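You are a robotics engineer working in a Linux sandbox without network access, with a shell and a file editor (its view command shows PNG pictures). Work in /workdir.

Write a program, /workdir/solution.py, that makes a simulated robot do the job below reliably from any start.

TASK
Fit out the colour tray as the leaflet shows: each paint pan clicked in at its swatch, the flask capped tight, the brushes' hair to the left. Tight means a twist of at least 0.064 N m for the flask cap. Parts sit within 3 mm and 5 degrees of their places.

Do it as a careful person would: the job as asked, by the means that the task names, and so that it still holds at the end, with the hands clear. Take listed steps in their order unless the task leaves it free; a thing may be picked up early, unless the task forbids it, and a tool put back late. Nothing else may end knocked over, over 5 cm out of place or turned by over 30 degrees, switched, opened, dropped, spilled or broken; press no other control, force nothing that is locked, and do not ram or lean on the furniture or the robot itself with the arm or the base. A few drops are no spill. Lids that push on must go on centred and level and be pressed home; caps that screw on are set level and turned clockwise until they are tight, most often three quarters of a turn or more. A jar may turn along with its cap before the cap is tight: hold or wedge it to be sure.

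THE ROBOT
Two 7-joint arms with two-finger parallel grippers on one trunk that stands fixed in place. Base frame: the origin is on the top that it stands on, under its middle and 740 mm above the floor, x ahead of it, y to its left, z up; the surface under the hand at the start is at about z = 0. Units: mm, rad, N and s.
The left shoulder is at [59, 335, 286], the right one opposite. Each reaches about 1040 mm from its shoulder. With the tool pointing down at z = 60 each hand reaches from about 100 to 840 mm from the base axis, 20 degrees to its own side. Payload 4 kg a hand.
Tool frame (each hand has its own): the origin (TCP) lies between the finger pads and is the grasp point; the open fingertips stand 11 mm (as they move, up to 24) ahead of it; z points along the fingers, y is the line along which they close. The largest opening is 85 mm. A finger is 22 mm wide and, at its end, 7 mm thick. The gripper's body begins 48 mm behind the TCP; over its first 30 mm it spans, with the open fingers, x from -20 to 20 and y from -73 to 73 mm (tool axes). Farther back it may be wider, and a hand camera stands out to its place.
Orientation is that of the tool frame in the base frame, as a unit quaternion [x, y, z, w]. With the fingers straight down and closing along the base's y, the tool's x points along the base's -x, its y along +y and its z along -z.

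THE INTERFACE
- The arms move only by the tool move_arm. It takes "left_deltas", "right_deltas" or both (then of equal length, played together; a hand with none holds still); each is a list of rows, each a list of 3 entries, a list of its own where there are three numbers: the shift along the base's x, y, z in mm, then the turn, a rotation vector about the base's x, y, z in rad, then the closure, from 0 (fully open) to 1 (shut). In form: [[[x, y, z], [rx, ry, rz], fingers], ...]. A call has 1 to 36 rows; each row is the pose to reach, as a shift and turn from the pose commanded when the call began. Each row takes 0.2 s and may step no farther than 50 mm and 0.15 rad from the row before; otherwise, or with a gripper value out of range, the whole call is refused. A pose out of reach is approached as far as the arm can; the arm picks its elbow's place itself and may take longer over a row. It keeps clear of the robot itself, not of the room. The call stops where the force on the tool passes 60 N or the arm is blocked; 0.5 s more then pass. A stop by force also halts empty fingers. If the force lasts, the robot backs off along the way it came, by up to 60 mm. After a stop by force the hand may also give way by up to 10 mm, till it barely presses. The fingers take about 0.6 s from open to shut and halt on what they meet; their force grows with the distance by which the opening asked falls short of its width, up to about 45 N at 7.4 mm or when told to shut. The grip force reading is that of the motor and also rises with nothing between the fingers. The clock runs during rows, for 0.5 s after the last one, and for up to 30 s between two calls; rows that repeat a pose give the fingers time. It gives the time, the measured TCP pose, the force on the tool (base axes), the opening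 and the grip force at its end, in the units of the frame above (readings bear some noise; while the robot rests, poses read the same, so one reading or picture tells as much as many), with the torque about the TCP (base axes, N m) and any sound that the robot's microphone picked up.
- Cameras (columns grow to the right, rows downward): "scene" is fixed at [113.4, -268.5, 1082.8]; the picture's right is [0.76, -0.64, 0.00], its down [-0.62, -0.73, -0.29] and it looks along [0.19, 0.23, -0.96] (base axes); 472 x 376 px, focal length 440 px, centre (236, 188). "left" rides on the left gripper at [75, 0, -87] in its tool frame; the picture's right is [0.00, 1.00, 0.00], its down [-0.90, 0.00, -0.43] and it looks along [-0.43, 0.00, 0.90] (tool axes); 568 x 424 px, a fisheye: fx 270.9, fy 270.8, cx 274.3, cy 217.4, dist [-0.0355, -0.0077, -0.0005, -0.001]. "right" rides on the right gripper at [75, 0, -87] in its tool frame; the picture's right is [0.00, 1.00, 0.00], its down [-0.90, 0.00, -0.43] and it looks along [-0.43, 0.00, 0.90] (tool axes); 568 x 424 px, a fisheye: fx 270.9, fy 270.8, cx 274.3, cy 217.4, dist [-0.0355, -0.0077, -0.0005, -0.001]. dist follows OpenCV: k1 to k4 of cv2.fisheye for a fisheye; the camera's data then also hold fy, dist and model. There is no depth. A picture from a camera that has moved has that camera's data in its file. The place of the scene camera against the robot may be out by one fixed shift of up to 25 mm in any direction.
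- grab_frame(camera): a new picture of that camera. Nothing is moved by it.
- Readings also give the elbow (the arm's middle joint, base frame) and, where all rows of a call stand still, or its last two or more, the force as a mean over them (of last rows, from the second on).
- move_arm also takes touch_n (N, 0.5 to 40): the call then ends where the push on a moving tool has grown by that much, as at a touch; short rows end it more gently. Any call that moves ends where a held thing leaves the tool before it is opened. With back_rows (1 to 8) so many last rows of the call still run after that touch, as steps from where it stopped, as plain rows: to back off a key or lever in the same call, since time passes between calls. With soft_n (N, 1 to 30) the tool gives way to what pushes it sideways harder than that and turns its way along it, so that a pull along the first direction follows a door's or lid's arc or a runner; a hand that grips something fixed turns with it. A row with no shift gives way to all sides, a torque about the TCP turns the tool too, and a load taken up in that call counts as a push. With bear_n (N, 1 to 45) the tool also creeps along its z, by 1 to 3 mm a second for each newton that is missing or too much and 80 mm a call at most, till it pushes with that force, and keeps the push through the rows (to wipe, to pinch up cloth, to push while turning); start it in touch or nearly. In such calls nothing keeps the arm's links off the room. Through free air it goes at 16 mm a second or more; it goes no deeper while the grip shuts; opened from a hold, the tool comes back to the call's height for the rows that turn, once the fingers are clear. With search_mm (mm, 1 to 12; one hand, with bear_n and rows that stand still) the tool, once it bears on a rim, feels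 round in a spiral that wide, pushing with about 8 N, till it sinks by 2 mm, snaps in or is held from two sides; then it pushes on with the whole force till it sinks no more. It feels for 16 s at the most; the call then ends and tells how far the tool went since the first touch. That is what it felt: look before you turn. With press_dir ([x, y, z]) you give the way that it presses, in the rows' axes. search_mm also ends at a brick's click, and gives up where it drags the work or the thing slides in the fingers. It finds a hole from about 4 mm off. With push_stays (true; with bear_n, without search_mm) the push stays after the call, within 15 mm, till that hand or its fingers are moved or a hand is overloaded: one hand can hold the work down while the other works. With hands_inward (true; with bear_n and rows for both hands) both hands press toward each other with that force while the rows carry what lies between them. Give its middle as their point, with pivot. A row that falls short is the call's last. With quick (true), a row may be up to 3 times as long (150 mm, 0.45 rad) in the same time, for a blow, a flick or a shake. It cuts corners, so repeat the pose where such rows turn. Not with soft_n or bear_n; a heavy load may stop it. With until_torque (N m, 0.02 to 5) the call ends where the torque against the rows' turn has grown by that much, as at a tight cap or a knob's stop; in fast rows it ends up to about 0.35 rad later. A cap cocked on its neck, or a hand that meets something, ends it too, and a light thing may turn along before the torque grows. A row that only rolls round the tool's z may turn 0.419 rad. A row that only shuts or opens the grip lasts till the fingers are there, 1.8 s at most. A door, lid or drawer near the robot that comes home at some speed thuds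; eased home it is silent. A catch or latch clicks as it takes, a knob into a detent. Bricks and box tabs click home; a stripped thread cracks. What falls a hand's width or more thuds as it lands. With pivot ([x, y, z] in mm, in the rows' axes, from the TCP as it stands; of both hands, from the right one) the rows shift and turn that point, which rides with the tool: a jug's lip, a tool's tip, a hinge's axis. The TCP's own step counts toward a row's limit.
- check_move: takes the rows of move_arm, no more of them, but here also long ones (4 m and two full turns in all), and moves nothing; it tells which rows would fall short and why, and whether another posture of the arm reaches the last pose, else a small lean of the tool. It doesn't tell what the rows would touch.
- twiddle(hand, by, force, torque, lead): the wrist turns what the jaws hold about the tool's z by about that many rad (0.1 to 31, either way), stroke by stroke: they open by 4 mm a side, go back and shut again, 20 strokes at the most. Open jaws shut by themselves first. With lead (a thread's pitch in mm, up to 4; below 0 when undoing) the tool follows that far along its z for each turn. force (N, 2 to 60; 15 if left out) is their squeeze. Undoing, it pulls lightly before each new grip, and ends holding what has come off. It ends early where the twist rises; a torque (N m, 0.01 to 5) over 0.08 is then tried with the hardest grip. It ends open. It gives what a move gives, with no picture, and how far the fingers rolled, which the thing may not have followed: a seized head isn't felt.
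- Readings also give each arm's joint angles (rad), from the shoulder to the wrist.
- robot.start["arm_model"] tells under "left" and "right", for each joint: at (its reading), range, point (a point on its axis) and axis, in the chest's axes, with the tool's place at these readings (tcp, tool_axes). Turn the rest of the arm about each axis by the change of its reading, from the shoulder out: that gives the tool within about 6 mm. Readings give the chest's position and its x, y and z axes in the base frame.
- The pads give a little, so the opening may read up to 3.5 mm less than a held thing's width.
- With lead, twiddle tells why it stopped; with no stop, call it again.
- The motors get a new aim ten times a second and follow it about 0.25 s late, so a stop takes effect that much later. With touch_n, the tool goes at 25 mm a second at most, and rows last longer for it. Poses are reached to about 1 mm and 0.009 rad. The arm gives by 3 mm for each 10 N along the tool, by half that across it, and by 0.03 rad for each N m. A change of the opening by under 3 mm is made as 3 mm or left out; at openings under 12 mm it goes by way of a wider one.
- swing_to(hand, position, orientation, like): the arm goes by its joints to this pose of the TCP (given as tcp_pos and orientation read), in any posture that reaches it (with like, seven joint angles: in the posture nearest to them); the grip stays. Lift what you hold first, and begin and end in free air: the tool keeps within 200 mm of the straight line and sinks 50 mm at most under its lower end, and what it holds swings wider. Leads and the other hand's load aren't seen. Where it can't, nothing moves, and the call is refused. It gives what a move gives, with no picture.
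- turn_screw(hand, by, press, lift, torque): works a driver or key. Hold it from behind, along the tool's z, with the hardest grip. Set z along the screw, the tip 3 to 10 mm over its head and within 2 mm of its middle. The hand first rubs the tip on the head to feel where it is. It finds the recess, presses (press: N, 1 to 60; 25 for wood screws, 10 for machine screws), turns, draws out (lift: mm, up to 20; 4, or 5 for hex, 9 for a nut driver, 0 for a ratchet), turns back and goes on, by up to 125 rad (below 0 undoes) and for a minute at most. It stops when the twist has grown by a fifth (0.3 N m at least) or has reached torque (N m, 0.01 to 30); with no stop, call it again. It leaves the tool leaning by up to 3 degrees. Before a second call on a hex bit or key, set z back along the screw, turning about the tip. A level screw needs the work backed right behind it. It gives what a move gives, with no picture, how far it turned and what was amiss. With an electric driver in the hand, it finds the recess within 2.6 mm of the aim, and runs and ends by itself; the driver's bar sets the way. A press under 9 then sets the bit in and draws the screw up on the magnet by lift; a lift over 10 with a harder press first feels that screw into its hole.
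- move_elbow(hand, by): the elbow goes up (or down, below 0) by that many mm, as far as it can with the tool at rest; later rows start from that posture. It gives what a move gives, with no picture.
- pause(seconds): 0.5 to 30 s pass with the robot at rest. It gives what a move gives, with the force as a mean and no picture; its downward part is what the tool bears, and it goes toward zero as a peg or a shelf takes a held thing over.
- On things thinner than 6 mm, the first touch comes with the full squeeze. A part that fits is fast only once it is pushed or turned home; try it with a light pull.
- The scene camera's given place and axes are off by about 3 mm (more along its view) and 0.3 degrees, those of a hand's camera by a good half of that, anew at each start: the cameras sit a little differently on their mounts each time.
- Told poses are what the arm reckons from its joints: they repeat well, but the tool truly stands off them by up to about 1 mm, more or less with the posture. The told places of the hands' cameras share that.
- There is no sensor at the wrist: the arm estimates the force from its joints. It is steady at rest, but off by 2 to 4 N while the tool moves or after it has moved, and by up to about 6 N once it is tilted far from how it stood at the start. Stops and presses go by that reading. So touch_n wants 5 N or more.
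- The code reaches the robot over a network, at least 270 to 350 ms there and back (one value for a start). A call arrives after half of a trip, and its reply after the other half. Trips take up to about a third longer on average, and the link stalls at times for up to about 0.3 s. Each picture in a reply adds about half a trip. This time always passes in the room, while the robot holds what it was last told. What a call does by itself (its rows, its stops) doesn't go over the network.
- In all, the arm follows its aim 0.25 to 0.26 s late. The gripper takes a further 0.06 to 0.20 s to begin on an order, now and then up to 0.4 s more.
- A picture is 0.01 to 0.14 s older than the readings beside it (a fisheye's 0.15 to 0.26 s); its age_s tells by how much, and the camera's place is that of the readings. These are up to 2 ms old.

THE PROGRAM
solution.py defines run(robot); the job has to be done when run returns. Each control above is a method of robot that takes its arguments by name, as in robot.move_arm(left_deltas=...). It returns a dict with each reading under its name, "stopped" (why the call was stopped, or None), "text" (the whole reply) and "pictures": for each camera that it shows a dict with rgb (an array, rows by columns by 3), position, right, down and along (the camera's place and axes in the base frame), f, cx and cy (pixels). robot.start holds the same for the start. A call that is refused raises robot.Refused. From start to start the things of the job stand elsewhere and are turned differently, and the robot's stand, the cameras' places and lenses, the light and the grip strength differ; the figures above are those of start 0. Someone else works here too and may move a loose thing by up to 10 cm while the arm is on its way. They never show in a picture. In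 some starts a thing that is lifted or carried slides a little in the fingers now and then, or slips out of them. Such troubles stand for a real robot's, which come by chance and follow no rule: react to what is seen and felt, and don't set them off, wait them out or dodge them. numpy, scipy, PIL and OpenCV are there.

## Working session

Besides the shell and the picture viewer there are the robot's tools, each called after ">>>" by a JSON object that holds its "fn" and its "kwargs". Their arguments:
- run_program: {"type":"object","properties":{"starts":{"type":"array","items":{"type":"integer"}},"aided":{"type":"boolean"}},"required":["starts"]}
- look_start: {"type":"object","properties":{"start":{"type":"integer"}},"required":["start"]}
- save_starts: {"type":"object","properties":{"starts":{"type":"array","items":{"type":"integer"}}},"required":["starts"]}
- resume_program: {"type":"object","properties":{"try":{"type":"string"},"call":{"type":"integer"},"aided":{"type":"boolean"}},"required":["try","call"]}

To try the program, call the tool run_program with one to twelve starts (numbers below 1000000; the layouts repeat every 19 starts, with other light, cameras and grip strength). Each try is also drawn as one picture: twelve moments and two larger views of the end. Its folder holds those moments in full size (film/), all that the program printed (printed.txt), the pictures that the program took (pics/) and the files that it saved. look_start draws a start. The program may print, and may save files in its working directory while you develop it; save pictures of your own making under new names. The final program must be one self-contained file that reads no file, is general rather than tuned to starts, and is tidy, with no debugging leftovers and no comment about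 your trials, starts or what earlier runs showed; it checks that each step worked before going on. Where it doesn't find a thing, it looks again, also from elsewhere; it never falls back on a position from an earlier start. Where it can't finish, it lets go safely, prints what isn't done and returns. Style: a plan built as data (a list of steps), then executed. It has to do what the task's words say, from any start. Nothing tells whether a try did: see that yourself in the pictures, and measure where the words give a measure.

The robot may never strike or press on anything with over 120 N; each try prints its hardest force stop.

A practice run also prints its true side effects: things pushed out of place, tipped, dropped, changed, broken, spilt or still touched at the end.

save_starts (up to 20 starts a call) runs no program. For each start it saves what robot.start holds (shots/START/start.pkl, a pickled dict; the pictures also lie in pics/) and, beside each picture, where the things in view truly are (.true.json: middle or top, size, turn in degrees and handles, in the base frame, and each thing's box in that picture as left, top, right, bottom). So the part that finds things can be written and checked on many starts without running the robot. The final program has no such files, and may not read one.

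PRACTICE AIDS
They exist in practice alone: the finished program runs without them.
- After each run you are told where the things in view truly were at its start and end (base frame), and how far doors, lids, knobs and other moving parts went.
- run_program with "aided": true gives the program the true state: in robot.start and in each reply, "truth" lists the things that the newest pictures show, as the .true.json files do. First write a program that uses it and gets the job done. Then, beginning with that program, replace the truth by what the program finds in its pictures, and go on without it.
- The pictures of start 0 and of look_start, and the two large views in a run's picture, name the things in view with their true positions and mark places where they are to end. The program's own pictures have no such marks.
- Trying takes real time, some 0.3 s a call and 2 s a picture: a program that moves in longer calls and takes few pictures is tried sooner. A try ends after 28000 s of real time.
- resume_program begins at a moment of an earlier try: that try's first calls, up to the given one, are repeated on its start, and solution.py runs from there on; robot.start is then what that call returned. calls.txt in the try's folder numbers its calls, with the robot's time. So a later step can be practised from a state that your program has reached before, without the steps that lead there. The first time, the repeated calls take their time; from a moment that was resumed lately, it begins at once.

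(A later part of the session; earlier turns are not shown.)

```bash
cd /workdir && sed -n 345,392p src/g_job.py; cat src/e_arm.py
```

```text
                         if self.bench.awkwardness(arm, arm.station(*lookout), OPEN, []) < 6]

    def locate(self, step):
        """The step's part; if it is missing or in doubt, the hands look for it from elsewhere."""
        searches, checks = self.searches(step), 3
        while True:
            thing = self.bench.things().get(step)
            if thing and not (thing.doubtful and checks and self.lookouts):
                return thing
            if thing:
                checks -= 1
                self.lookouts.sort(key=lambda way: apart(way[0].station(*way[1]).at([75, 0, 220]), thing.pose.place))
            elif searches:
                self.search(step, *searches.pop(0))
                continue
            elif self.lookouts:
                self.lookouts.sort(key=lambda way: way[0] is not self.arm)
            else:
                raise Mishap('it was not found')
            self.bench.take_in(self.look_from(*self.lookouts.pop(0)))

    def ways_home(self, arm, step, blocks):
        """The final holds that the arm can take at the step's well, each with its cost."""
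        home, ways = self.bench.home(step), []
        for hold in filter(lambda hold: hold.final and arm in self.seeing, holds(step.kind)):
            tool = home * hold.tool
            cost = self.bench.awkwardness(arm, tool, hold.width + 11, blocks)
            if cost < math.inf:
                ways.append((cost + 0.02 * apart(tool.at([75, 0, 0]), self.bench.tray.place), hold))
        return ways

    def ranked(self, ways, arm, step, hold, start):
        """Those of the ways home that suit a part which is held like this and comes from that pose, best first."""
        roll, home = arm.polar(start)[3], self.bench.home(step)
        return sorted(((cost + 0.3 * abs(arm.polar(home * way.tool)[3] - roll), way) for cost, way in ways
                       if hold.final and (step.kind is not BRUSH or way is hold)), key=lambda row: row[0])

    def ways_to_take(self, step, pose, blocks, homes, candidates, detour):
        """Rows of cost, arm and hold for taking a part at this pose, and whether it can then go straight home."""
        for arm, ways in homes.items():
            roll = arm.polar(arm.pose)[3]
            for hold in candidates:
                tool = pose * hold.tool
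                cost = self.bench.awkwardness(arm, tool, hold.opening, blocks)
                if cost < math.inf:
                    cost += 0.3 * abs(arm.polar(tool)[3] - roll) + 2 * (arm is not self.arm) + hold.cost
                    if hold.over:
                        yield cost, arm, hold, False
# ---------------------------------------------------------------- the arms

DOWN = Rot.from_quat([0, 1, 0, 0])
UPPER_ARM, FOREARM, HAND = 420.8, 314.3, 309.5    # the last from the wrist to the TCP
LEAST_SPAN, MOST_SPAN = 238.0, 690.0              # from the shoulder to the wrist
OPEN = 85.0
CAMERA = (75, 0, -87)                             # in the tool's axes
GLARE = 222                                       # a camera that shows the table this bright bleaches the paints
NO_LOAD = np.zeros((0, 4))


class Mishap(Exception):
    """Something didn't go as it should; the message tells what."""


def tool_turn(yaw, lean):
    """Fingers down, closing across the yaw and leaning about that line (below 0: toward the camera)."""
    return about_z(yaw) * DOWN * Rot.from_rotvec([0, lean, 0])


def yaw_and_lean(turn):
    yaw = heading(turn.apply([0, 1.0, 0])) - math.pi / 2
    return yaw, math.asin(-turn.apply(UP) @ unit(yaw))


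def fingertips(opening):
    """How far the fingertips stand ahead of the TCP."""
    return math.sqrt(57 ** 2 - (opening / 2 - 6) ** 2) - 33.1


def hand_balls(pose, opening):
    """The fingers, knuckles, camera and wrist as rows of middle and radius."""
    tip, inner = fingertips(opening), opening / 2
    finger = [(x, inner + 3.5, tip - 3.5, 3.5) for x in (-7.5, 0, 7.5)]
    finger += [(x, inner + 6, tip - 18, 6) for x in (-5, 5)]
    finger += [(0, inner + 13, tip - 40, 13), (0, inner / 2 + 32, -58, 20)]
    body = [(75, 0, -100, 28), (45, 0, -120, 28), (0, 0, -100, 42)] + [(0, 0, z, 48) for z in (-160, -230, -HAND)]
    balls = np.array([(x, side * y, z, r) for x, y, z, r in finger for side in (-1, 1)] + body, float)
    return np.column_stack([pose.at(balls[:, :3]), balls[:, 3]])


def steps_along(path, stride=48):
    """Poses along a path (a function of 0 to 1), no farther apart than a row may step."""
    count = 1
    while True:
        poses = [path(k / count) for k in range(count + 1)]
        excess = max(max(np.linalg.norm(a.place - b.place) / stride, (a.turn * b.turn.inv()).magnitude() / 0.145)
                     for a, b in itertools.pairwise(poses))
        if excess <= 1:
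            return poses[1:]
        count = math.ceil(count * excess)


def line(start, goal):
    spin = (goal.turn * start.turn.inv()).as_rotvec()
    return steps_along(lambda t: start.moved(t * (goal.place - start.place), t * spin))


class Arm:
    def __init__(self, robot, side):
        self.robot, self.side = robot, side
        self.outward = 1 if side == 'left' else -1
        self.shoulder = np.array([60.0, 330.0 * self.outward, 286.0])
        self.reply = robot.start
        self.opening = OPEN          # as last asked for
        self.mount = np.zeros(6)     # how the camera sits against its told place
        self.clicked = False         # whether the last thing heard was a part snapping in
        self.load = NO_LOAD          # what it holds, as balls in the tool's axes
        self.dazzled = np.median(robot.start['pictures'][side]['rgb'][10:240, 110:450]) > GLARE

    def reading(self, name):
        return np.array(self.reply[f'{self.side}_{name}'], float)

    @property
    def pose(self):
        return Pose(self.reading('tcp_pos'), Rot.from_quat(self.reading('orientation')))

    @property
    def width(self):
        return float(self.reading('gripper_width'))

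    def look(self):
        return View(self.robot.grab_frame(camera=self.side)['pictures'][self.side], self.width, self.mount)

    def station(self, bearing, radius, height, roll, lean):
        """A pose given in degrees and mm about the shoulder, mirrored for the two arms."""
        bearing = -self.outward * bearing * DEG
        return Pose(self.shoulder * [1, 1, 0] + radius * unit(bearing) + height * UP,
                    tool_turn(bearing + self.outward * roll * DEG, lean * DEG))

    def wrist(self, pose):
        return pose.at([0, 0, -HAND]) - self.shoulder

    def polar(self, pose, roll_near=math.pi):
        """The wrist's radius and bearing from the shoulder, and the tool's height, roll from that bearing and lean."""
        wrist, (yaw, lean) = self.wrist(pose), yaw_and_lean(pose.turn)
        roll = roll_near + wrap(yaw - heading(wrist) - roll_near)
        return np.array([math.hypot(*wrist[:2]), heading(wrist), pose.place[2], roll, lean])

    def from_polar(self, polar):
        radius, bearing, height, roll, lean = polar
        rise, turn = height + HAND * math.cos(lean) - self.shoulder[2], tool_turn(bearing + roll, lean)
        radius = max(radius, math.sqrt(max(0.0, LEAST_SPAN ** 2 - rise ** 2)))
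        return Pose(self.shoulder + radius * unit(bearing) + rise * UP + turn.apply(HAND * UP), turn)

    def reaches(self, pose):
        """The last joint can't roll the camera through the side that faces the shoulder."""
        _, bearing, _, roll, _ = self.polar(pose)
        span = np.linalg.norm(self.wrist(pose))
        return LEAST_SPAN < span < MOST_SPAN and abs(roll - math.pi) < 163 * DEG and abs(bearing) < 160 * DEG

    def elbow(self, wrist):
        """Where the elbow stands when it is up; both from the shoulder."""
        span = min(np.linalg.norm(wrist), UPPER_ARM + FOREARM - 1)
        bend = math.acos((UPPER_ARM ** 2 + span ** 2 - FOREARM ** 2) / (2 * UPPER_ARM * span))
        rise = math.atan2(wrist[2], math.hypot(*wrist[:2])) + bend
        return UPPER_ARM * (math.cos(rise) * unit(heading(wrist)) + math.sin(rise) * UP)

    def stoop(self, pose):
        """How far the upper arm leans toward the hand. Near the upright it may spin."""
        wrist = self.wrist(pose)
        return math.asin(self.elbow(wrist) @ unit(heading(wrist)) / UPPER_ARM)

    def skew(self, pose):
        """How far the forearm must roll for the tool to lean sideways. The arm tends to swing its elbow instead."""
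        wrist, ahead = self.wrist(pose), pose.turn.apply(UP)
        side = unit(heading(wrist) + math.pi / 2)
        return math.atan2(ahead @ side, ahead @ np.cross(side, wrist - self.elbow(wrist)) / FOREARM)

    def other_balls(self, pose):
        """The load, and the forearm, which is thicker toward the elbow, whose place is less sure."""
        wrist = self.wrist(pose)
        forearm = self.elbow(wrist) - wrist
        load = [(*pose.at(ball[:3]), ball[3]) for ball in self.load]
        return np.array(load + [(*(self.shoulder + wrist + t * forearm), 48 + 25 * t) for t in (0.25, 0.5, 0.75, 1)])

    def ends(self, goal, height):
        """The polar places at that height over the tool and over the goal."""
        rolled = math.pi - self.outward * self.reading('joint angles')[6]
        return self.polar(raised(self.pose, height), rolled), self.polar(raised(goal, height))

    def detours(self, a, b):
        """Rows of polar places by which to go round something on the way from a to b."""
        radii = (a[0], b[0], max(240, min(a[0], b[0]) - 90), 240)
        bearings = (a[1], b[1], (a[1] + b[1]) / 2, -self.outward * 55 * DEG)
        rows = []
        for level, attitude in itertools.product((max(a[2], b[2]), max(a[2], b[2]) + 110), (a[3:], b[3:])):
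            rows += [((radius, bearing, level, *attitude),) for radius in radii for bearing in bearings]
            rows += [((radius, a[1], level, *attitude), (radius, b[1], level, *end[3:]))
                     for radius in radii[2:] for end in (a, b)]
        return [tuple(map(np.array, row)) for row in dict.fromkeys(rows) if self.reaches(self.from_polar(row[0]))]

    def route(self, goal, height, vias=()):
        """Straight up to the height, round the shoulder by way of those polar places, and straight down."""
        start, (a, b) = self.pose, self.ends(goal, height)
        stride = 30 if len(self.load) else 48
        poses = [raised(start, height)] * 2 if height > start.place[2] + 5 else []
        for p, q in itertools.pairwise([a, *vias, b]):
            poses += steps_along(lambda t: self.from_polar(p + t * (q - p)), stride)
        return poses + [raised(goal, height), goal, goal] if height > goal.place[2] + 5 else poses + [goal]

    def rows(self, poses):
        """The poses as the robot takes them; a turn of over half a circle keeps its way round."""
        here, spin, rows = self.pose, np.zeros(3), []
        for pose in poses:
            short = (pose.turn * here.turn.inv()).as_rotvec()
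            long = short * (1 - 2 * math.pi / (np.linalg.norm(short) + 1e-9))
            spin = min(short, long, key=lambda way: np.linalg.norm(way - spin))
            rows.append([list(pose.place - here.place), list(spin), 1 - self.opening / OPEN])
        return {f'{self.side}_deltas': rows}

    def can_follow(self, poses):
        poses = poses[::-1][::math.ceil(len(poses) / 36)][::-1]
        return 'fall short' not in self.robot.check_move(**self.rows(poses))['text']

    def move(self, poses, opening=None, **options):
        """Runs straight from pose to pose; returns why it was stopped, or None."""
        self.opening = self.opening if opening is None else opening
        poses = [pose for leg in itertools.pairwise([self.pose, *poses]) for pose in line(*leg)]
        for first in range(0, len(poses), 36):
            try:
                self.reply = self.robot.move_arm(**self.rows(poses[first:first + 36]), **options)
            except self.robot.Refused as refusal:
                raise Mishap(f'a move was refused: {refusal}') from None
            for sound in re.findall(r'\b(snap|pop)\b', self.reply['text']):
                self.clicked = sound == 'snap'
            if self.reply['stopped']:
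                break
        return self.reply['stopped']

    def rise(self, by):
        self.move([self.pose.moved(by * UP)])

    def let_go(self):
        here, self.load = self.pose, NO_LOAD
        self.move([here, here.moved(35 * UP)], min(OPEN, self.width + 11))

    def grip(self, opening):
        self.move([self.pose], opening)

    def travel(self, route, opening=None):
        """Runs through the poses; in stages, with an eye on the elbow, where the way is long or the skew changes."""
        def stage_of(k):
            return k // 24, int((self.skew(route[k]) - skew) / (18 * DEG))

        skew = self.skew(self.pose)
        for number, (_, stage) in enumerate(itertools.groupby(range(len(route)), stage_of)):
            if number:
                self.mind_elbow(inward=150, outward=40)
            if self.move([route[k] for k in stage], opening):
                break
        return self.reply['stopped']

    def follow(self, route, opening=None):
        """The same, but it raises a Mishap unless it arrives."""
        stopped = self.travel(route, opening)
        if stopped and 'left the tool' in stopped:
            raise Mishap('it slipped out of the fingers')
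        miss = route[-1].inverse() * self.pose
        if stopped or np.linalg.norm(miss.place) > 6 or miss.turn.magnitude() > 0.06:
            raise Mishap(f'the {self.side} hand did not arrive')

    @property
    def twisted(self):
        """Whether the upper arm has spun half round, as it may when it passes the upright."""
        return abs(self.reading('joint angles')[2]) > 95 * DEG

    def swing_to(self, pose):
        """Goes by the joints, into the posture in which the arm waits."""
        like = [0, 0.24, 0, 1.01, 0, 1.88, float(self.reading('joint angles')[6])]
        with contextlib.suppress(self.robot.Refused):
            self.reply = self.robot.swing_to(hand=self.side, position=list(pose.place),
                                             orientation=list(pose.turn.as_quat()), like=like)

    def mind_elbow(self, inward=230, outward=90):
        """Brings the elbow back up if it has drifted to one side."""
        aside = (self.reading('elbow') - self.shoulder) @ unit(heading(self.wrist(self.pose)) + math.pi / 2)
        if not -inward < aside * self.outward < outward:
            self.reply = self.robot.move_elbow(hand=self.side, by=150)
```

```bash
cd /workdir && cat src/b_model.py; sed -n 1,140p src/d_find.py
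```

```text
# ---------------------------------------------------------------- the kit

TRAY = (316, 194)
PLATE, FLOOR = 19.0, 14.0    # heights of the tray's white plate and of its wells' floors
RAIL_TOP, NOTCH = 34.0, 25.0
RACK = 11.5                  # the height at which the brushes are laid out
RAILS = (-90, -12)
BRUSH_PLAY = 2.1             # how far off its place a brush may be seen to lie
EITHER, BRIGHT, DARK, WARM = range(4)    # an outline's inside against its outside
OUTWARD = np.array([(0, 0, 0), (-1, -1, -1), (1, 1, 1), (-1, 0, 1)])    # how red, green and blue then change
NEAR, FAR = 1, -1            # an edge counts only where both of its faces are turned to the camera, or just one


def edge(point, outward, inside=EITHER, half=0, other=UP):
    """A point of an edge between two faces, with their normals."""
    return (*point, *outward, inside, half, *other)


def outline(z, size, inside=EITHER, half=0, middle=(0, 0), spacing=3.0):
    """Edges along a level circle (one size) or rectangle (two)."""
    if len(size) == 1:
        angles = np.linspace(0, 2 * math.pi, int(math.pi * size[0] / spacing), endpoint=False)
        places = [(angle, size[0] / 2, 0) for angle in angles]
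    else:
        places = [(k * math.pi / 2, size[k % 2] / 2, t) for k, length in enumerate(np.tile(size[::-1], 2) - 4)
                  for t in np.linspace(-length / 2, length / 2, max(2, int(length / spacing) + 1))]
    return np.array([edge((*middle, z) + depth * unit(angle) + t * unit(angle + math.pi / 2), unit(angle), inside, half)
                     for angle, depth, t in places])


def barrel(stations):
    """The silhouette of a brass part that lies on its side, from rows of place along x, radius and axis height."""
    def radial(angle):
        return np.roll(unit(angle), 1)

    rows = []
    for angle in np.radians(range(0, 360, 15)):
        for k, (x, radius, height) in enumerate(stations):
            point = (x, 0, height) + radius * radial(angle)
            if k in (0, len(stations) - 1):
                rows.append(edge(point, (np.sign(x), 0, 0), WARM, FAR, radial(angle)))
            else:
                rows.append(edge(point, radial(angle - 7.5 * DEG), WARM, FAR, radial(angle + 7.5 * DEG)))
    return np.array(rows)


def patch(z, size, middle=(0, 0)):
    """Points spread over a level rectangle."""
    x, y = np.meshgrid(np.linspace(-0.5, 0.5, 7) * size[0], np.linspace(-0.5, 0.5, 7) * size[1])
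    return np.stack([x.ravel() + middle[0], y.ravel() + middle[1], np.full(x.size, z)], 1)


def brush_edges():
    """The handle's sides and end, and both ends of the ferrule; the hair points along -x."""
    sides = [edge((x, 4.5 * side, 4.5), (0, side, 0)) for x in range(-22, 48, 4) for side in (-1, 1)]
    ends = [edge((x, y, z), (way, 0, 0), inside) for y in np.linspace(-1.5, 1.5, 6)
            for x, z, way, inside in ((-53.2, 7.5, -1, BRIGHT), (-25, 8.5, 1, BRIGHT), (75, 5, 1, EITHER))]
    return np.array(sides + ends, float)


@dataclass(eq=False)
class Kind:
    """A sort of part, in one way of resting on the table. Its own origin is the middle of its foot."""
    name: str
    size: tuple          # seen from above: a diameter, or lengths along its x and y
    height: float        # of the top that is seen from above
    symmetry: int        # how many turns about z leave it the same
    edges: np.ndarray
    face: np.ndarray     # points that show its colour
    tips: float          # how far over its foot the fingertips end when it is gripped
    well: tuple = ()
    warm: np.ndarray = None          # points that are brass
    brightness: tuple = (0.2, 9)     # of the face, against the table
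    saturation: float = 1.0          # at most
    mottle: float = 1.0              # at most
    turned: 'Kind' = None            # if it has tipped over: what it becomes when its x is turned upward

    @property
    def round(self):
        return len(self.size) == 1

    @property
    def long(self):
        return self.size[0] > 80

    @property
    def radius(self):
        return np.linalg.norm(self.size) / 2

    @property
    def top(self):
        return self.edges[:, 2].max()

    def halo(self):
        """Points all round it, a little way off."""
        return outline(self.height, tuple(length + 22 for length in self.size), spacing=5)[:, :3]


PAN = Kind('pan', (19, 30), 11, 2,
           np.vstack([outline(11, (16.5, 27.5), DARK, spacing=2), outline(11, (19.2, 30.2), BRIGHT, spacing=2)]),
           patch(11, (10, 17)), 7.0, (19.8, 30.8), mottle=0.15)
ERASER = Kind('eraser', (22, 34), 16, 2, outline(15.7, (22, 34), spacing=2), patch(16, (13, 22)), 7.5, (23.2, 35.2),
              brightness=(1.3, 2.6), saturation=0.25, mottle=0.05)
TILE = Kind('tile', (100, 48), 15, 2,
            np.vstack([outline(14.3, (99.5, 47.5), EITHER, FAR), outline(0.7, (99.5, 47.5), EITHER, NEAR)]),
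            patch(15, (80, 36)), 7.0, (101.3, 49.1), brightness=(1.5, 9), saturation=0.2)
CUP = Kind('cup', (37.5,), 28, 12,
           np.vstack([outline(27.3, (37.2,), WARM, FAR, spacing=2), outline(28, (37.2,), BRIGHT, NEAR, spacing=2),
                      outline(0.5, (32,), WARM, NEAR, spacing=2)]),
           patch(28, (22, 22)), 12.0, (33.1,), warm=patch(28, (22, 22)))
FLASK = Kind('flask', (34, 34), 42, 4,
             np.vstack([outline(41.5, (33.7, 33.7), EITHER, FAR), outline(52, (18,), BRIGHT, spacing=2),
                        outline(0.5, (33.7, 33.7), DARK, NEAR)]),
             outline(42, (27, 27), spacing=2)[:, :3], 18.0, (35.2, 35.2),
             warm=patch(52, (11, 11)), brightness=(0, 1.5), saturation=0.5)
CAP = Kind('cap', (25.5,), 13, 12,
           np.vstack([outline(12.7, (25.3,), spacing=2), outline(0.3, (25.5,), DARK, NEAR)]),
           patch(13, (14, 14)), 3.0, warm=patch(13, (14, 14)), mottle=0.085)
BRUSH = Kind('brush', (150, 9), 9, 1, brush_edges(), patch(5, (70, 5), (15, 0)), 0.5)


def tipped(turned, size, height, symmetry=1, edges=None, **changes):
    """A part that has tipped over. One that lies on its side has its top toward +x."""
    edges = outline(height - 0.3, size, spacing=2) if edges is None else edges
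    face = patch(height, (0.55 * size[0], 0.55 * size[-1]))
    brass = face if turned.warm is not None else None
    return replace(turned, **{**dict(size=size, height=height, symmetry=symmetry, edges=edges, face=face, warm=brass,
                                     tips=max(3.0, height / 2 - 6), turned=turned), **changes})


WHITE = dict(brightness=(1.4, 9), saturation=0.18)
PAN_SIDE = tipped(PAN, (11, 30), 19, **WHITE)
CUP_SIDE = tipped(CUP, (28, 36), 35,
                  edges=barrel([(x, 16 + max(0, x - 7) / 2.7, 17.3 + x / 11) for x in np.linspace(-14, 14, 13)]))
CAP_SIDE = tipped(CAP, (13, 25.5), 25.5, edges=barrel([(x, 12.7, 12.7) for x in np.linspace(-6.5, 6.5, 8)]), mottle=1)
TIPPED = [PAN_SIDE, tipped(PAN, (11, 19), 30, **WHITE), tipped(PAN_SIDE, (19, 30), 11, 2),
          tipped(ERASER, (16, 34), 22, 2), tipped(ERASER, (16, 22), 34, 2),
          CUP_SIDE, tipped(CUP_SIDE, (33,), 28, 12), CAP_SIDE, tipped(CAP_SIDE, (25.5,), 13, 12),
          tipped(FLASK, (42, 34), 34, warm=patch(25, (3, 8), (28, 0)))]

# Hue (degrees), saturation and brightness against the grey table.
PAINTS = {
    'yellow': (51, 0.51, 1.62), 'orange': (25, 0.54, 1.6), 'red': (2, 0.68, 1.65), 'pink': (336, 0.36, 1.58),
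    'purple': (270, 0.60, 1.54), 'blue': (227, 0.59, 1.5), 'teal': (185, 0.61, 1.48), 'green': (100, 0.61, 1.25),
    'buff': (37, 0.31, 1.58), 'umber': (19, 0.55, 0.98), 'grey': (217, 0.13, 1.2), 'black': (220, 0.17, 0.46)}

PAN_WELLS = [(-132 + 29 * k, y) for y in (55, 1) for k in range(6)]
SWATCHES = [(x, 83.4 if y > 30 else -22.4) for x, y in PAN_WELLS]
WELLS = {**{well: PAN for well in PAN_WELLS},
         (62, 2): ERASER, (94, -60): TILE, (122, 60): CUP, (122, 2): CUP, (62, 60): FLASK}


def tray_edges(filled):
    parts = [outline(PLATE, (306.4, 184.3), BRIGHT, spacing=7)]
    parts += [outline(PLATE, kind.well, DARK, middle=well, spacing=6)
              for well, kind in WELLS.items() if well not in filled]
    parts += [outline(PLATE, (21.8, 9.8), DARK, middle=swatch, spacing=8) for swatch in SWATCHES]
    return np.vstack(parts)


# ---------------------------------------------------------------- finding things

def tray_pattern(step, filled):
    """The tray's light and dark areas as a square picture, with the even part taken out."""
    ticks = np.arange(-200, 201, step)
    x, y = np.meshgrid(ticks, ticks)

    def box(middle, size):
        return (np.abs(x - middle[0]) < size[0] / 2) & (np.abs(y - middle[1]) < size[-1] / 2)

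    pattern = 2.0 * box((0, 0), (306, 184)) - box((0, 0), TRAY)
    for well, kind in WELLS.items():
        pattern[box(well, kind.well)] = 0.3 if well in filled else -0.6
    for rail in RAILS:
        pattern[box((rail, -64), (9, 50))] = -0.6
    pattern = cv2.GaussianBlur(pattern.astype(np.float32), (0, 0), 0.8)
    return pattern - cv2.GaussianBlur(pattern, (0, 0), 20 / step)


def refit_tray(view, pose, filled):
    """The tray near a known pose, or None."""
    fit = fit_edges(view, tray_edges(filled), pose, np.array([6, 6, 2.0]), SLIDE_AND_RISE)
    return fit if fit.share > 0.5 and fit.seen > 0.2 else None


def find_tray(view, filled):
    """The tray anywhere in the picture, or None."""
    step = 4
    image, valid, points = view.from_above(view.place + 110 * view.axes[2], 440, PLATE, step)
    level = np.log(image.min(2) + 30)
    spread = [cv2.GaussianBlur(a.astype(np.float32), (0, 0), 20 / step) for a in (level * valid, valid)]
    relief = (np.clip(level - spread[0] / (spread[1] + 1e-6), -0.3, 0.3) * valid).astype(np.float32)
    pattern, peaks = tray_pattern(step, filled), []
    for degrees in range(0, 360, 3):
        spin = cv2.getRotationMatrix2D(((len(pattern) - 1) / 2,) * 2, -degrees, 1)
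        scores = cv2.filter2D(relief, -1, cv2.warpAffine(pattern, spin, pattern.shape), borderType=cv2.BORDER_CONSTANT)
        _, score, _, (column, row) = cv2.minMaxLoc(scores)
        peaks.append((score, *points[row, column, :2], degrees * DEG))
    fits = [refit_tray(view, Pose.flat(x, y, 0, yaw), filled) for _, x, y, yaw in sorted(peaks)[-4:]]
    return clearest(fits)


def calibrate(views, fits):
    """The camera's mount and the tray's pose that explain several pictures of the tray together."""
    def misses(guess):
        tray, found = Pose.flat(guess[6], guess[7], 0, guess[8] / 1000), []
        for view, fit in zip(views, fits):
            view.set_mount(guess[:6])
            points, pixels, normals = fit.matches
            found.append(((view.pixels(tray.at(points)) - pixels) * normals).sum(1))
        return np.concatenate(found)

    guess = np.array([0] * 6 + [*fits[0].pose.place[:2], 1000 * fits[0].pose.yaw], float)
    for _ in range(2):
        now = misses(guess)
        slopes = np.stack([(misses(guess + 0.01 * e) - now) / 0.01 for e in np.eye(9)], 1)
        guess = guess + robust_step(slopes, -now, [1, 1, 1, 0.3, 0.3, 0.3, 0, 0, 0])
    return guess[:6], Pose.flat(guess[6], guess[7], 0, guess[8] / 1000)


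CLOSE = 210.0    # from nearer than this, outlines and colours are sure


@dataclass(eq=False)
class Sighting:
    kind: Kind
    pose: Pose
    tint: np.ndarray     # its colour, as tint_of gives it
    share: float         # of its edges that were found
    distance: float      # from the camera
    score: float = 0.9   # how well its outline stood out
    votes: list = field(default_factory=list)    # the share in each picture that should show it
    rough: bool = False  # whether it is known only well enough to be moved to a better place

    @property
    def support(self):
        return np.count_nonzero(self.votes)

    @property
    def quality(self):
        agreement = (self.support + 0.5) / (len(self.votes) + 1)
        return self.score * agreement + 0.3 * sum(self.votes) / max(self.support, 1)

    @property
    def close(self):
        return 0 < self.distance < CLOSE

    @property
    def doubtful(self):
        return (self.quality < 0.72 and self.support < 4) or (self.support < 2 and self.distance > 330)

    def overlaps(self, other):
        short, long = sorted((self, other), key=lambda one: one.kind.size[0])
        x, y, _ = offset = short.pose.place - long.pose.place
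        if long.kind.long:
            x, y, _ = long.pose.turn.inv().apply(offset)
            x = max(0, abs(x) - np.ptp(long.kind.size) / 2)
        return math.hypot(x, y) < 0.4 * (min(self.kind.size) + min(other.kind.size))

    def repeats(self, other):
        return self.kind is other.kind and apart(self.pose.place, other.pose.place) < 7

    def boxed(self):
        """The same as a box round it. That of a small part, whose tilt is unsure, is upright and gripped low."""
        kind, pose = self.kind, self.pose
        size, height, tips = tuple(length + 6 for length in kind.size), kind.height, kind.tips
        if not kind.long:
            sag = pose.turn.apply(outline(0, kind.size)[:, :3])[:, 2].max()
            pose = raised(Pose.flat(*pose.at(height / 2 * UP)[:2], pose.place[2] - sag, pose.yaw), 0)
            height, tips = self.pose.place[2] - pose.place[2] + np.array([height + sag, min(tips, 4)])
        box = replace(kind, size=size, height=height, edges=outline(height, size), tips=tips, turned=None)
        return replace(self, kind=box, pose=pose, rough=True)

    def put_to_vote(self, view):
        again = sight(view, self.kind, self.pose, (4, 4, 6))
        if again and apart(again.pose.place, self.pose.place) < 5:
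            self.votes.append(again.share)
        elif view.covers(self.pose.at(self.kind.edges[:, :3])):
            self.votes.append(0.0)


def voted(sightings, views):
    """Those that aren't None, after each of the pictures has voted on them."""
    sightings = list(filter(None, sightings))
    for one, view in itertools.product(sightings, views):
        one.put_to_vote(view)
    return sightings


def hsv(colours):
    """Hue (degrees), saturation and brightness of a colour, or of each in a list."""
    return cv2.cvtColor(np.float32(colours).reshape(1, -1, 3), cv2.COLOR_RGB2HSV).reshape(np.shape(colours)).T


def tint_of(hue, saturation, brightness):
    """A colour as a point, so that like colours lie close together. The very light and dark ones are unsure."""
    chroma = min(saturation, 0.55) * min(1.0, brightness / 0.7)
    return chroma * unit(hue * DEG) + 0.5 * math.log(np.clip(brightness, 0.42, 1.65)) * UP
```

```bash
cd /workdir; ls runs/ | tail -15; d=$(ls -d runs/051_*4018*); awk '/== flask cap/{f=1} f' $d/log.txt | cut -c1-330 | head -60
```

```text
048_start4005
049_start4005
050_start4005
051_start4010
051_start4011
051_start4012
051_start4013
051_start4014
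051_start4015
051_start4016
051_start4017
051_start4018
051_start4024
051_start4043
051_start4062
== flask cap cpu 52
#296 569.8 r 15  [ 459.6 -330.2  479.1] [-235.8    0.1] w 45.2 F [ 0.9 -0.1 -0.7] Mz -0.02   q [ 21  14  32  59  -7 108 -48]
   take [ 222.8 -289.9    0. ] 0.0 (25.5,) q1.16 5 left w 25.5 lean 0 direct
#298 575.8 l 24  [ 223.1 -290.1   53.5] [67.6 -0. ] w 39.2 F [ 0.3 -0.2  0.2] Mz 0.13   q [ 68  60 -17  57  16  64  28]
#299 pic left 
   sight ('[ 222.7 -289.1    0. ] 0.0', 'share 0.90', array([41., 37.,  7.]))
#300 578.2 l 2 {'touch_n': 12} [ 222.7 -289.4   26.5] [67.6  0. ] w 39.2 F [-0.4 -1.2  1.4] Mz 0.3   q [ 68  62 -17  58  16  61  28]
#301 579.4 l 1  [ 222.7 -289.5   27. ] [67.6  0. ] w 26.0 F [-0.5 -1.2  1.5] Mz 0.28   q [ 68  62 -17  58  16  61  28]
#303 583.9 l 16  [269.1 -27.5  97.6] [88.9 -0. ] w 26.0 F [-0.1 -1.6  1.5] Mz 0.22   q [ 49  31 -13 109  11  40  21]
#304 pic left 
   tray True share 0.94 seen 0.53 dz 0.9
   held [-0.4  0.  27. ] -> [-0.4  0.  27. ] part at [269.2 -27.1  70.6] 88.9 tray [329.9 -88.9   0. ] 89.6
#305 586.0 l 2 {'touch_n': 6} [270.6 -27.8  91.8] [89.9 -0. ] w 26.0 F [-0.9 -1.   0. ] Mz 0.14 stopped in row 2 (left hand): touch  q [ 50  32 -13 109  11  39  20]
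#306 603.4 l 3 {'bear_n': 8, 'search_mm': 3.5} [270.9 -29.1  86.1] [89.2  0.3] w 26.0 F [0.2 1.4 6.2] Mz 0.21  ['the left tool went since the first touch: [0.2, -1.4, -5.0]'] q [ 49  32 -13 110  12  38  19]
#307 664.1 l twiddle0 {'hand': 'left', 'by': 13, 'force': 25, 'torque': 0.128, 'lead': 2.5} [273.9 -28.5  94.1] [65.3 -0.2] w 39.6 F [ 0.7 -0.1  0.6] Mz 0.11  ['fingers rolled: 13.003', 'strokes: 6'] q [ 40  34 -26 108  21  42  35]
#308 713.5 l twiddle0 {'hand': 'left', 'by': 13, 'force': 25, 'torque': 0.128, 'lead': 2.5} [274.1 -28.8  97.6] [85.4  0.2] w 0.0 F [-0.1 -0.3  0.7] Mz 0.19 the grip shut on nothing ['fingers rolled: 9.076', 'strokes: 4'] q [ 42  33 -22 108  17  42  19]
#309 714.8 l 1  [274.5 -28.6  98.5] [85.4  0.2] w 18.1 F [-0.4  0.4  2.3] Mz 0.17   q [ 42  33 -22 108  17  42  19]
#310 716.0 l 2  [274.7 -28.6  98.5] [79.8  0.1] w 18.1 F [0.8 0.1 2.8] Mz 0.18   q [ 41  33 -24 108  18  42  23]
#311 717.2 l 2  [275.  -28.8  98.7] [74.  0.] w 18.1 F [-0.5  0.5  2. ] Mz 0.13   q [ 40  33 -25 107  20  43  28]
#312 718.5 l 2  [274.7 -28.7  98.7] [68.7 -0. ] w 18.1 F [ 0.  -0.1  2.4] Mz 0.18   q [ 39  34 -27 107  21  43  32]
#313 719.7 l 2  [275.5 -28.9  98.7] [62.7 -0. ] w 18.1 F [-0.2  0.3  2.4] Mz 0.31   q [ 38  34 -28 107  22  44  37]
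#314 721.0 l 1  [274.7 -28.6  98.9] [62.4  0.2] w 0.0 F [0.3 0.2 3.2] Mz 0.29   q [ 38  34 -29 107  22  43  37]
   twist 0.020
#315 723.3 l twiddle0 {'hand': 'left', 'by': 13, 'force': 25, 'torque': 0.128, 'lead': 2.5} [274.9 -28.4  99.2] [62.4  0.3] w 0.0 F [-0.2  0.1  1.2] Mz 0.3 the jaws are shut, and hold nothing ['fingers rolled: 0.0', 'strokes: 0'] q [ 38  34 -29 107  22  43  37]
#316 724.5 l 1  [274.8 -28.5  99.2] [62.4  0.3] w 18.1 F [-0.4 -0.1  0.1] Mz 0.31   q [ 38  34 -29 107  22  43  37]
#317 725.7 l 2  [274.7 -28.3  99.4] [56.9  0.3] w 18.1 F [-0.1  0.2  0. ] Mz 0.26   q [ 37  34 -30 107  24  44  41]
#318 726.9 l 2  [274.2 -28.5  99.5] [51.1  0.3] w 18.1 F [ 0.2 -1.1 -0.6] Mz 0.09   q [ 36  35 -32 107  25  44  46]
#319 728.1 l 2  [274.8 -28.7  99.3] [45.2  0.3] w 18.1 F [ 0.4 -0.4 -0.3] Mz 0.22   q [ 35  35 -33 107  26  45  50]
#320 729.4 l 2  [274.5 -28.4  99.2] [39.8  0.3] w 18.1 F [ 0.7 -0.1  0. ] Mz 0.18   q [ 34  36 -35 107  28  45  55]
#321 730.6 l 1  [274.5 -28.4  99.4] [39.3  0.3] w 0.0 F [1.  0.  1.1] Mz 0.12   q [ 34  36 -35 107  28  45  55]
   twist 0.060
#322 732.9 l twiddle0 {'hand': 'left', 'by': -13, 'force': 25, 'lead': -2.5} [274.5 -28.4  99.4] [39.3  0.3] w 0.0 F [1.3 0.1 0.9] Mz 0.13 the jaws are shut, and hold nothing ['fingers rolled: 0.0', 'strokes: 0'] q [ 34  36 -35 107  28  45  55]
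#323 734.4 l 1  [274.4 -28.4  99.3] [39.3  0.3] w 18.1 F [ 1.5 -0.3  0.6] Mz 0.15   q [ 34  36 -35 107  28  45  55]
   seat False above 3.1
!! flask cap: it could not be seated; trying again
#324 735.4 l 1  [275.1 -28.5 110.4] [39.4  0.4] w 18.1 F [ 0.7 -0.3 -0.8] Mz 0.0   q [ 33  35 -36 106  27  47  56]
#325 737.2 l move_elbow0 {'hand': 'left', 'by': 150} [274.6 -28.5 109.8] [39.3  0.3] w 18.1 F [ 0.1 -1.   0.5] Mz 0.19  ['left hand out of reach, approached as far as the arm can: row 1'] q [ 46  31 -17 107  12  43  69]
#327 739.0 l 3  [319.7 -23.9 168.3] [39.7  3.9] w 84.8 F [-0.7  0.4  0.4] Mz 0.15   q [ 35  28 -21  99   7  54  80]
#328 pic left 
#330 741.2 l 2  [344.3  -3.9 156.7] [39.7 15.5] w 84.8 F [-1.4  0.4  0.8] Mz 0.1   q [ 20  32 -27  99  -1  52  97]
#331 742.7 l move_elbow0 {'hand': 'left', 'by': 150} [344.7  -3.5 156.6] [39.8 15.5] w 84.8 F [-0.9  0.7  0.1] Mz -0.07  ['left hand out of reach, approached as far as the arm can: row 1'] q [ 27  30 -15  99  -9  53 104]
#332 743.9 l 2  [353.7  13.8 151.9] [39.6 21.1] w 84.8 F [-0.8  0.8  0.7] Mz 0.25   q [ 20  32 -18  99 -13  55 112]
#333 pic left 
#335 746.3 l 3  [320.5  13.4 167. ] [20.  8.] w 84.8 F [0.4 0.1 0.6] Mz -0.13   q [ 31  26 -18 102   0  54 110]
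#336 747.4 l move_elbow0 {'hand': 'left', 'by': 150} [320.5  13.3 166.6] [20.1  8.1] w 84.8 F [0.4 0.1 0.4] Mz -0.12  ['left hand out of reach, approached as far as the arm can: row 1'] q [ 31  26 -18 102   0  54 110]
#337 749.4 l 5  [296.5 -20.  186.8] [-5.2 -9.4] w 84.8 F [ 1.1 -1.3  0.4] Mz 0.21   q [ 46  21 -19 106  20  50 107]
#338 pic left 
#340 751.9 l 4  [ 294.5 -131.7  182.7] [-5.2 -7.5] w 84.8 F [-0.1 -1.1  0.1] Mz 0.29   q [ 55  33 -19  86  19  59 104]
#341 pic left 
#343 755.0 l 7  [374.9 -82.3 166.5] [40.1  5.7] w 84.8 F [-0.6 -0.3  0.3] Mz -0.09   q [ 41  36 -13  83   2  60  86]
#344 pic left 
   tray True share 0.97 seen 0.98 dz 0.0
   things red bru 514,-106 q97/6; blue br 477,-103 q107/6 MISSING ['flask cap']
   take [268.5 -25.6  57. ] 89.7 (25.5,) q0.85 4 left w 25.5 lean 0 direct
#346 762.1 l 8  [268.2 -24.6 111.7] [89.4 -0.2] w 38.4 F [ 0.2 -0.5  0. ] Mz 0.19   q [ 61  28   2 109  -1  41  32]
#347 pic left 
   sight ('[266.9 -19.4  57. ] 89.7', 'share 0.32', array([40., 38., -5.]))
#348 764.6 l 2 {'touch_n': 12} [266.9 -20.7  84.2] [89.9  0.2] w 38.4 F [-0.3 -0.9  5.1] Mz 0.38   q [ 60  31   1 112  -1  36  32]
#349 765.9 l 1  [268.1 -21.7  86.8] [89.8  0.4] w 26.7 F [ 0.4 -0.9  9. ] Mz 0.21   q [ 60  30   1 111  -1  36  32]
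#351 768.4 l 6  [269.5 -27.2  97.3] [89.8 -0.3] w 26.5 F [-0.8 -0.3  0.7] Mz 0.38   q [ 61  30   3 109  -2  40  33]
```

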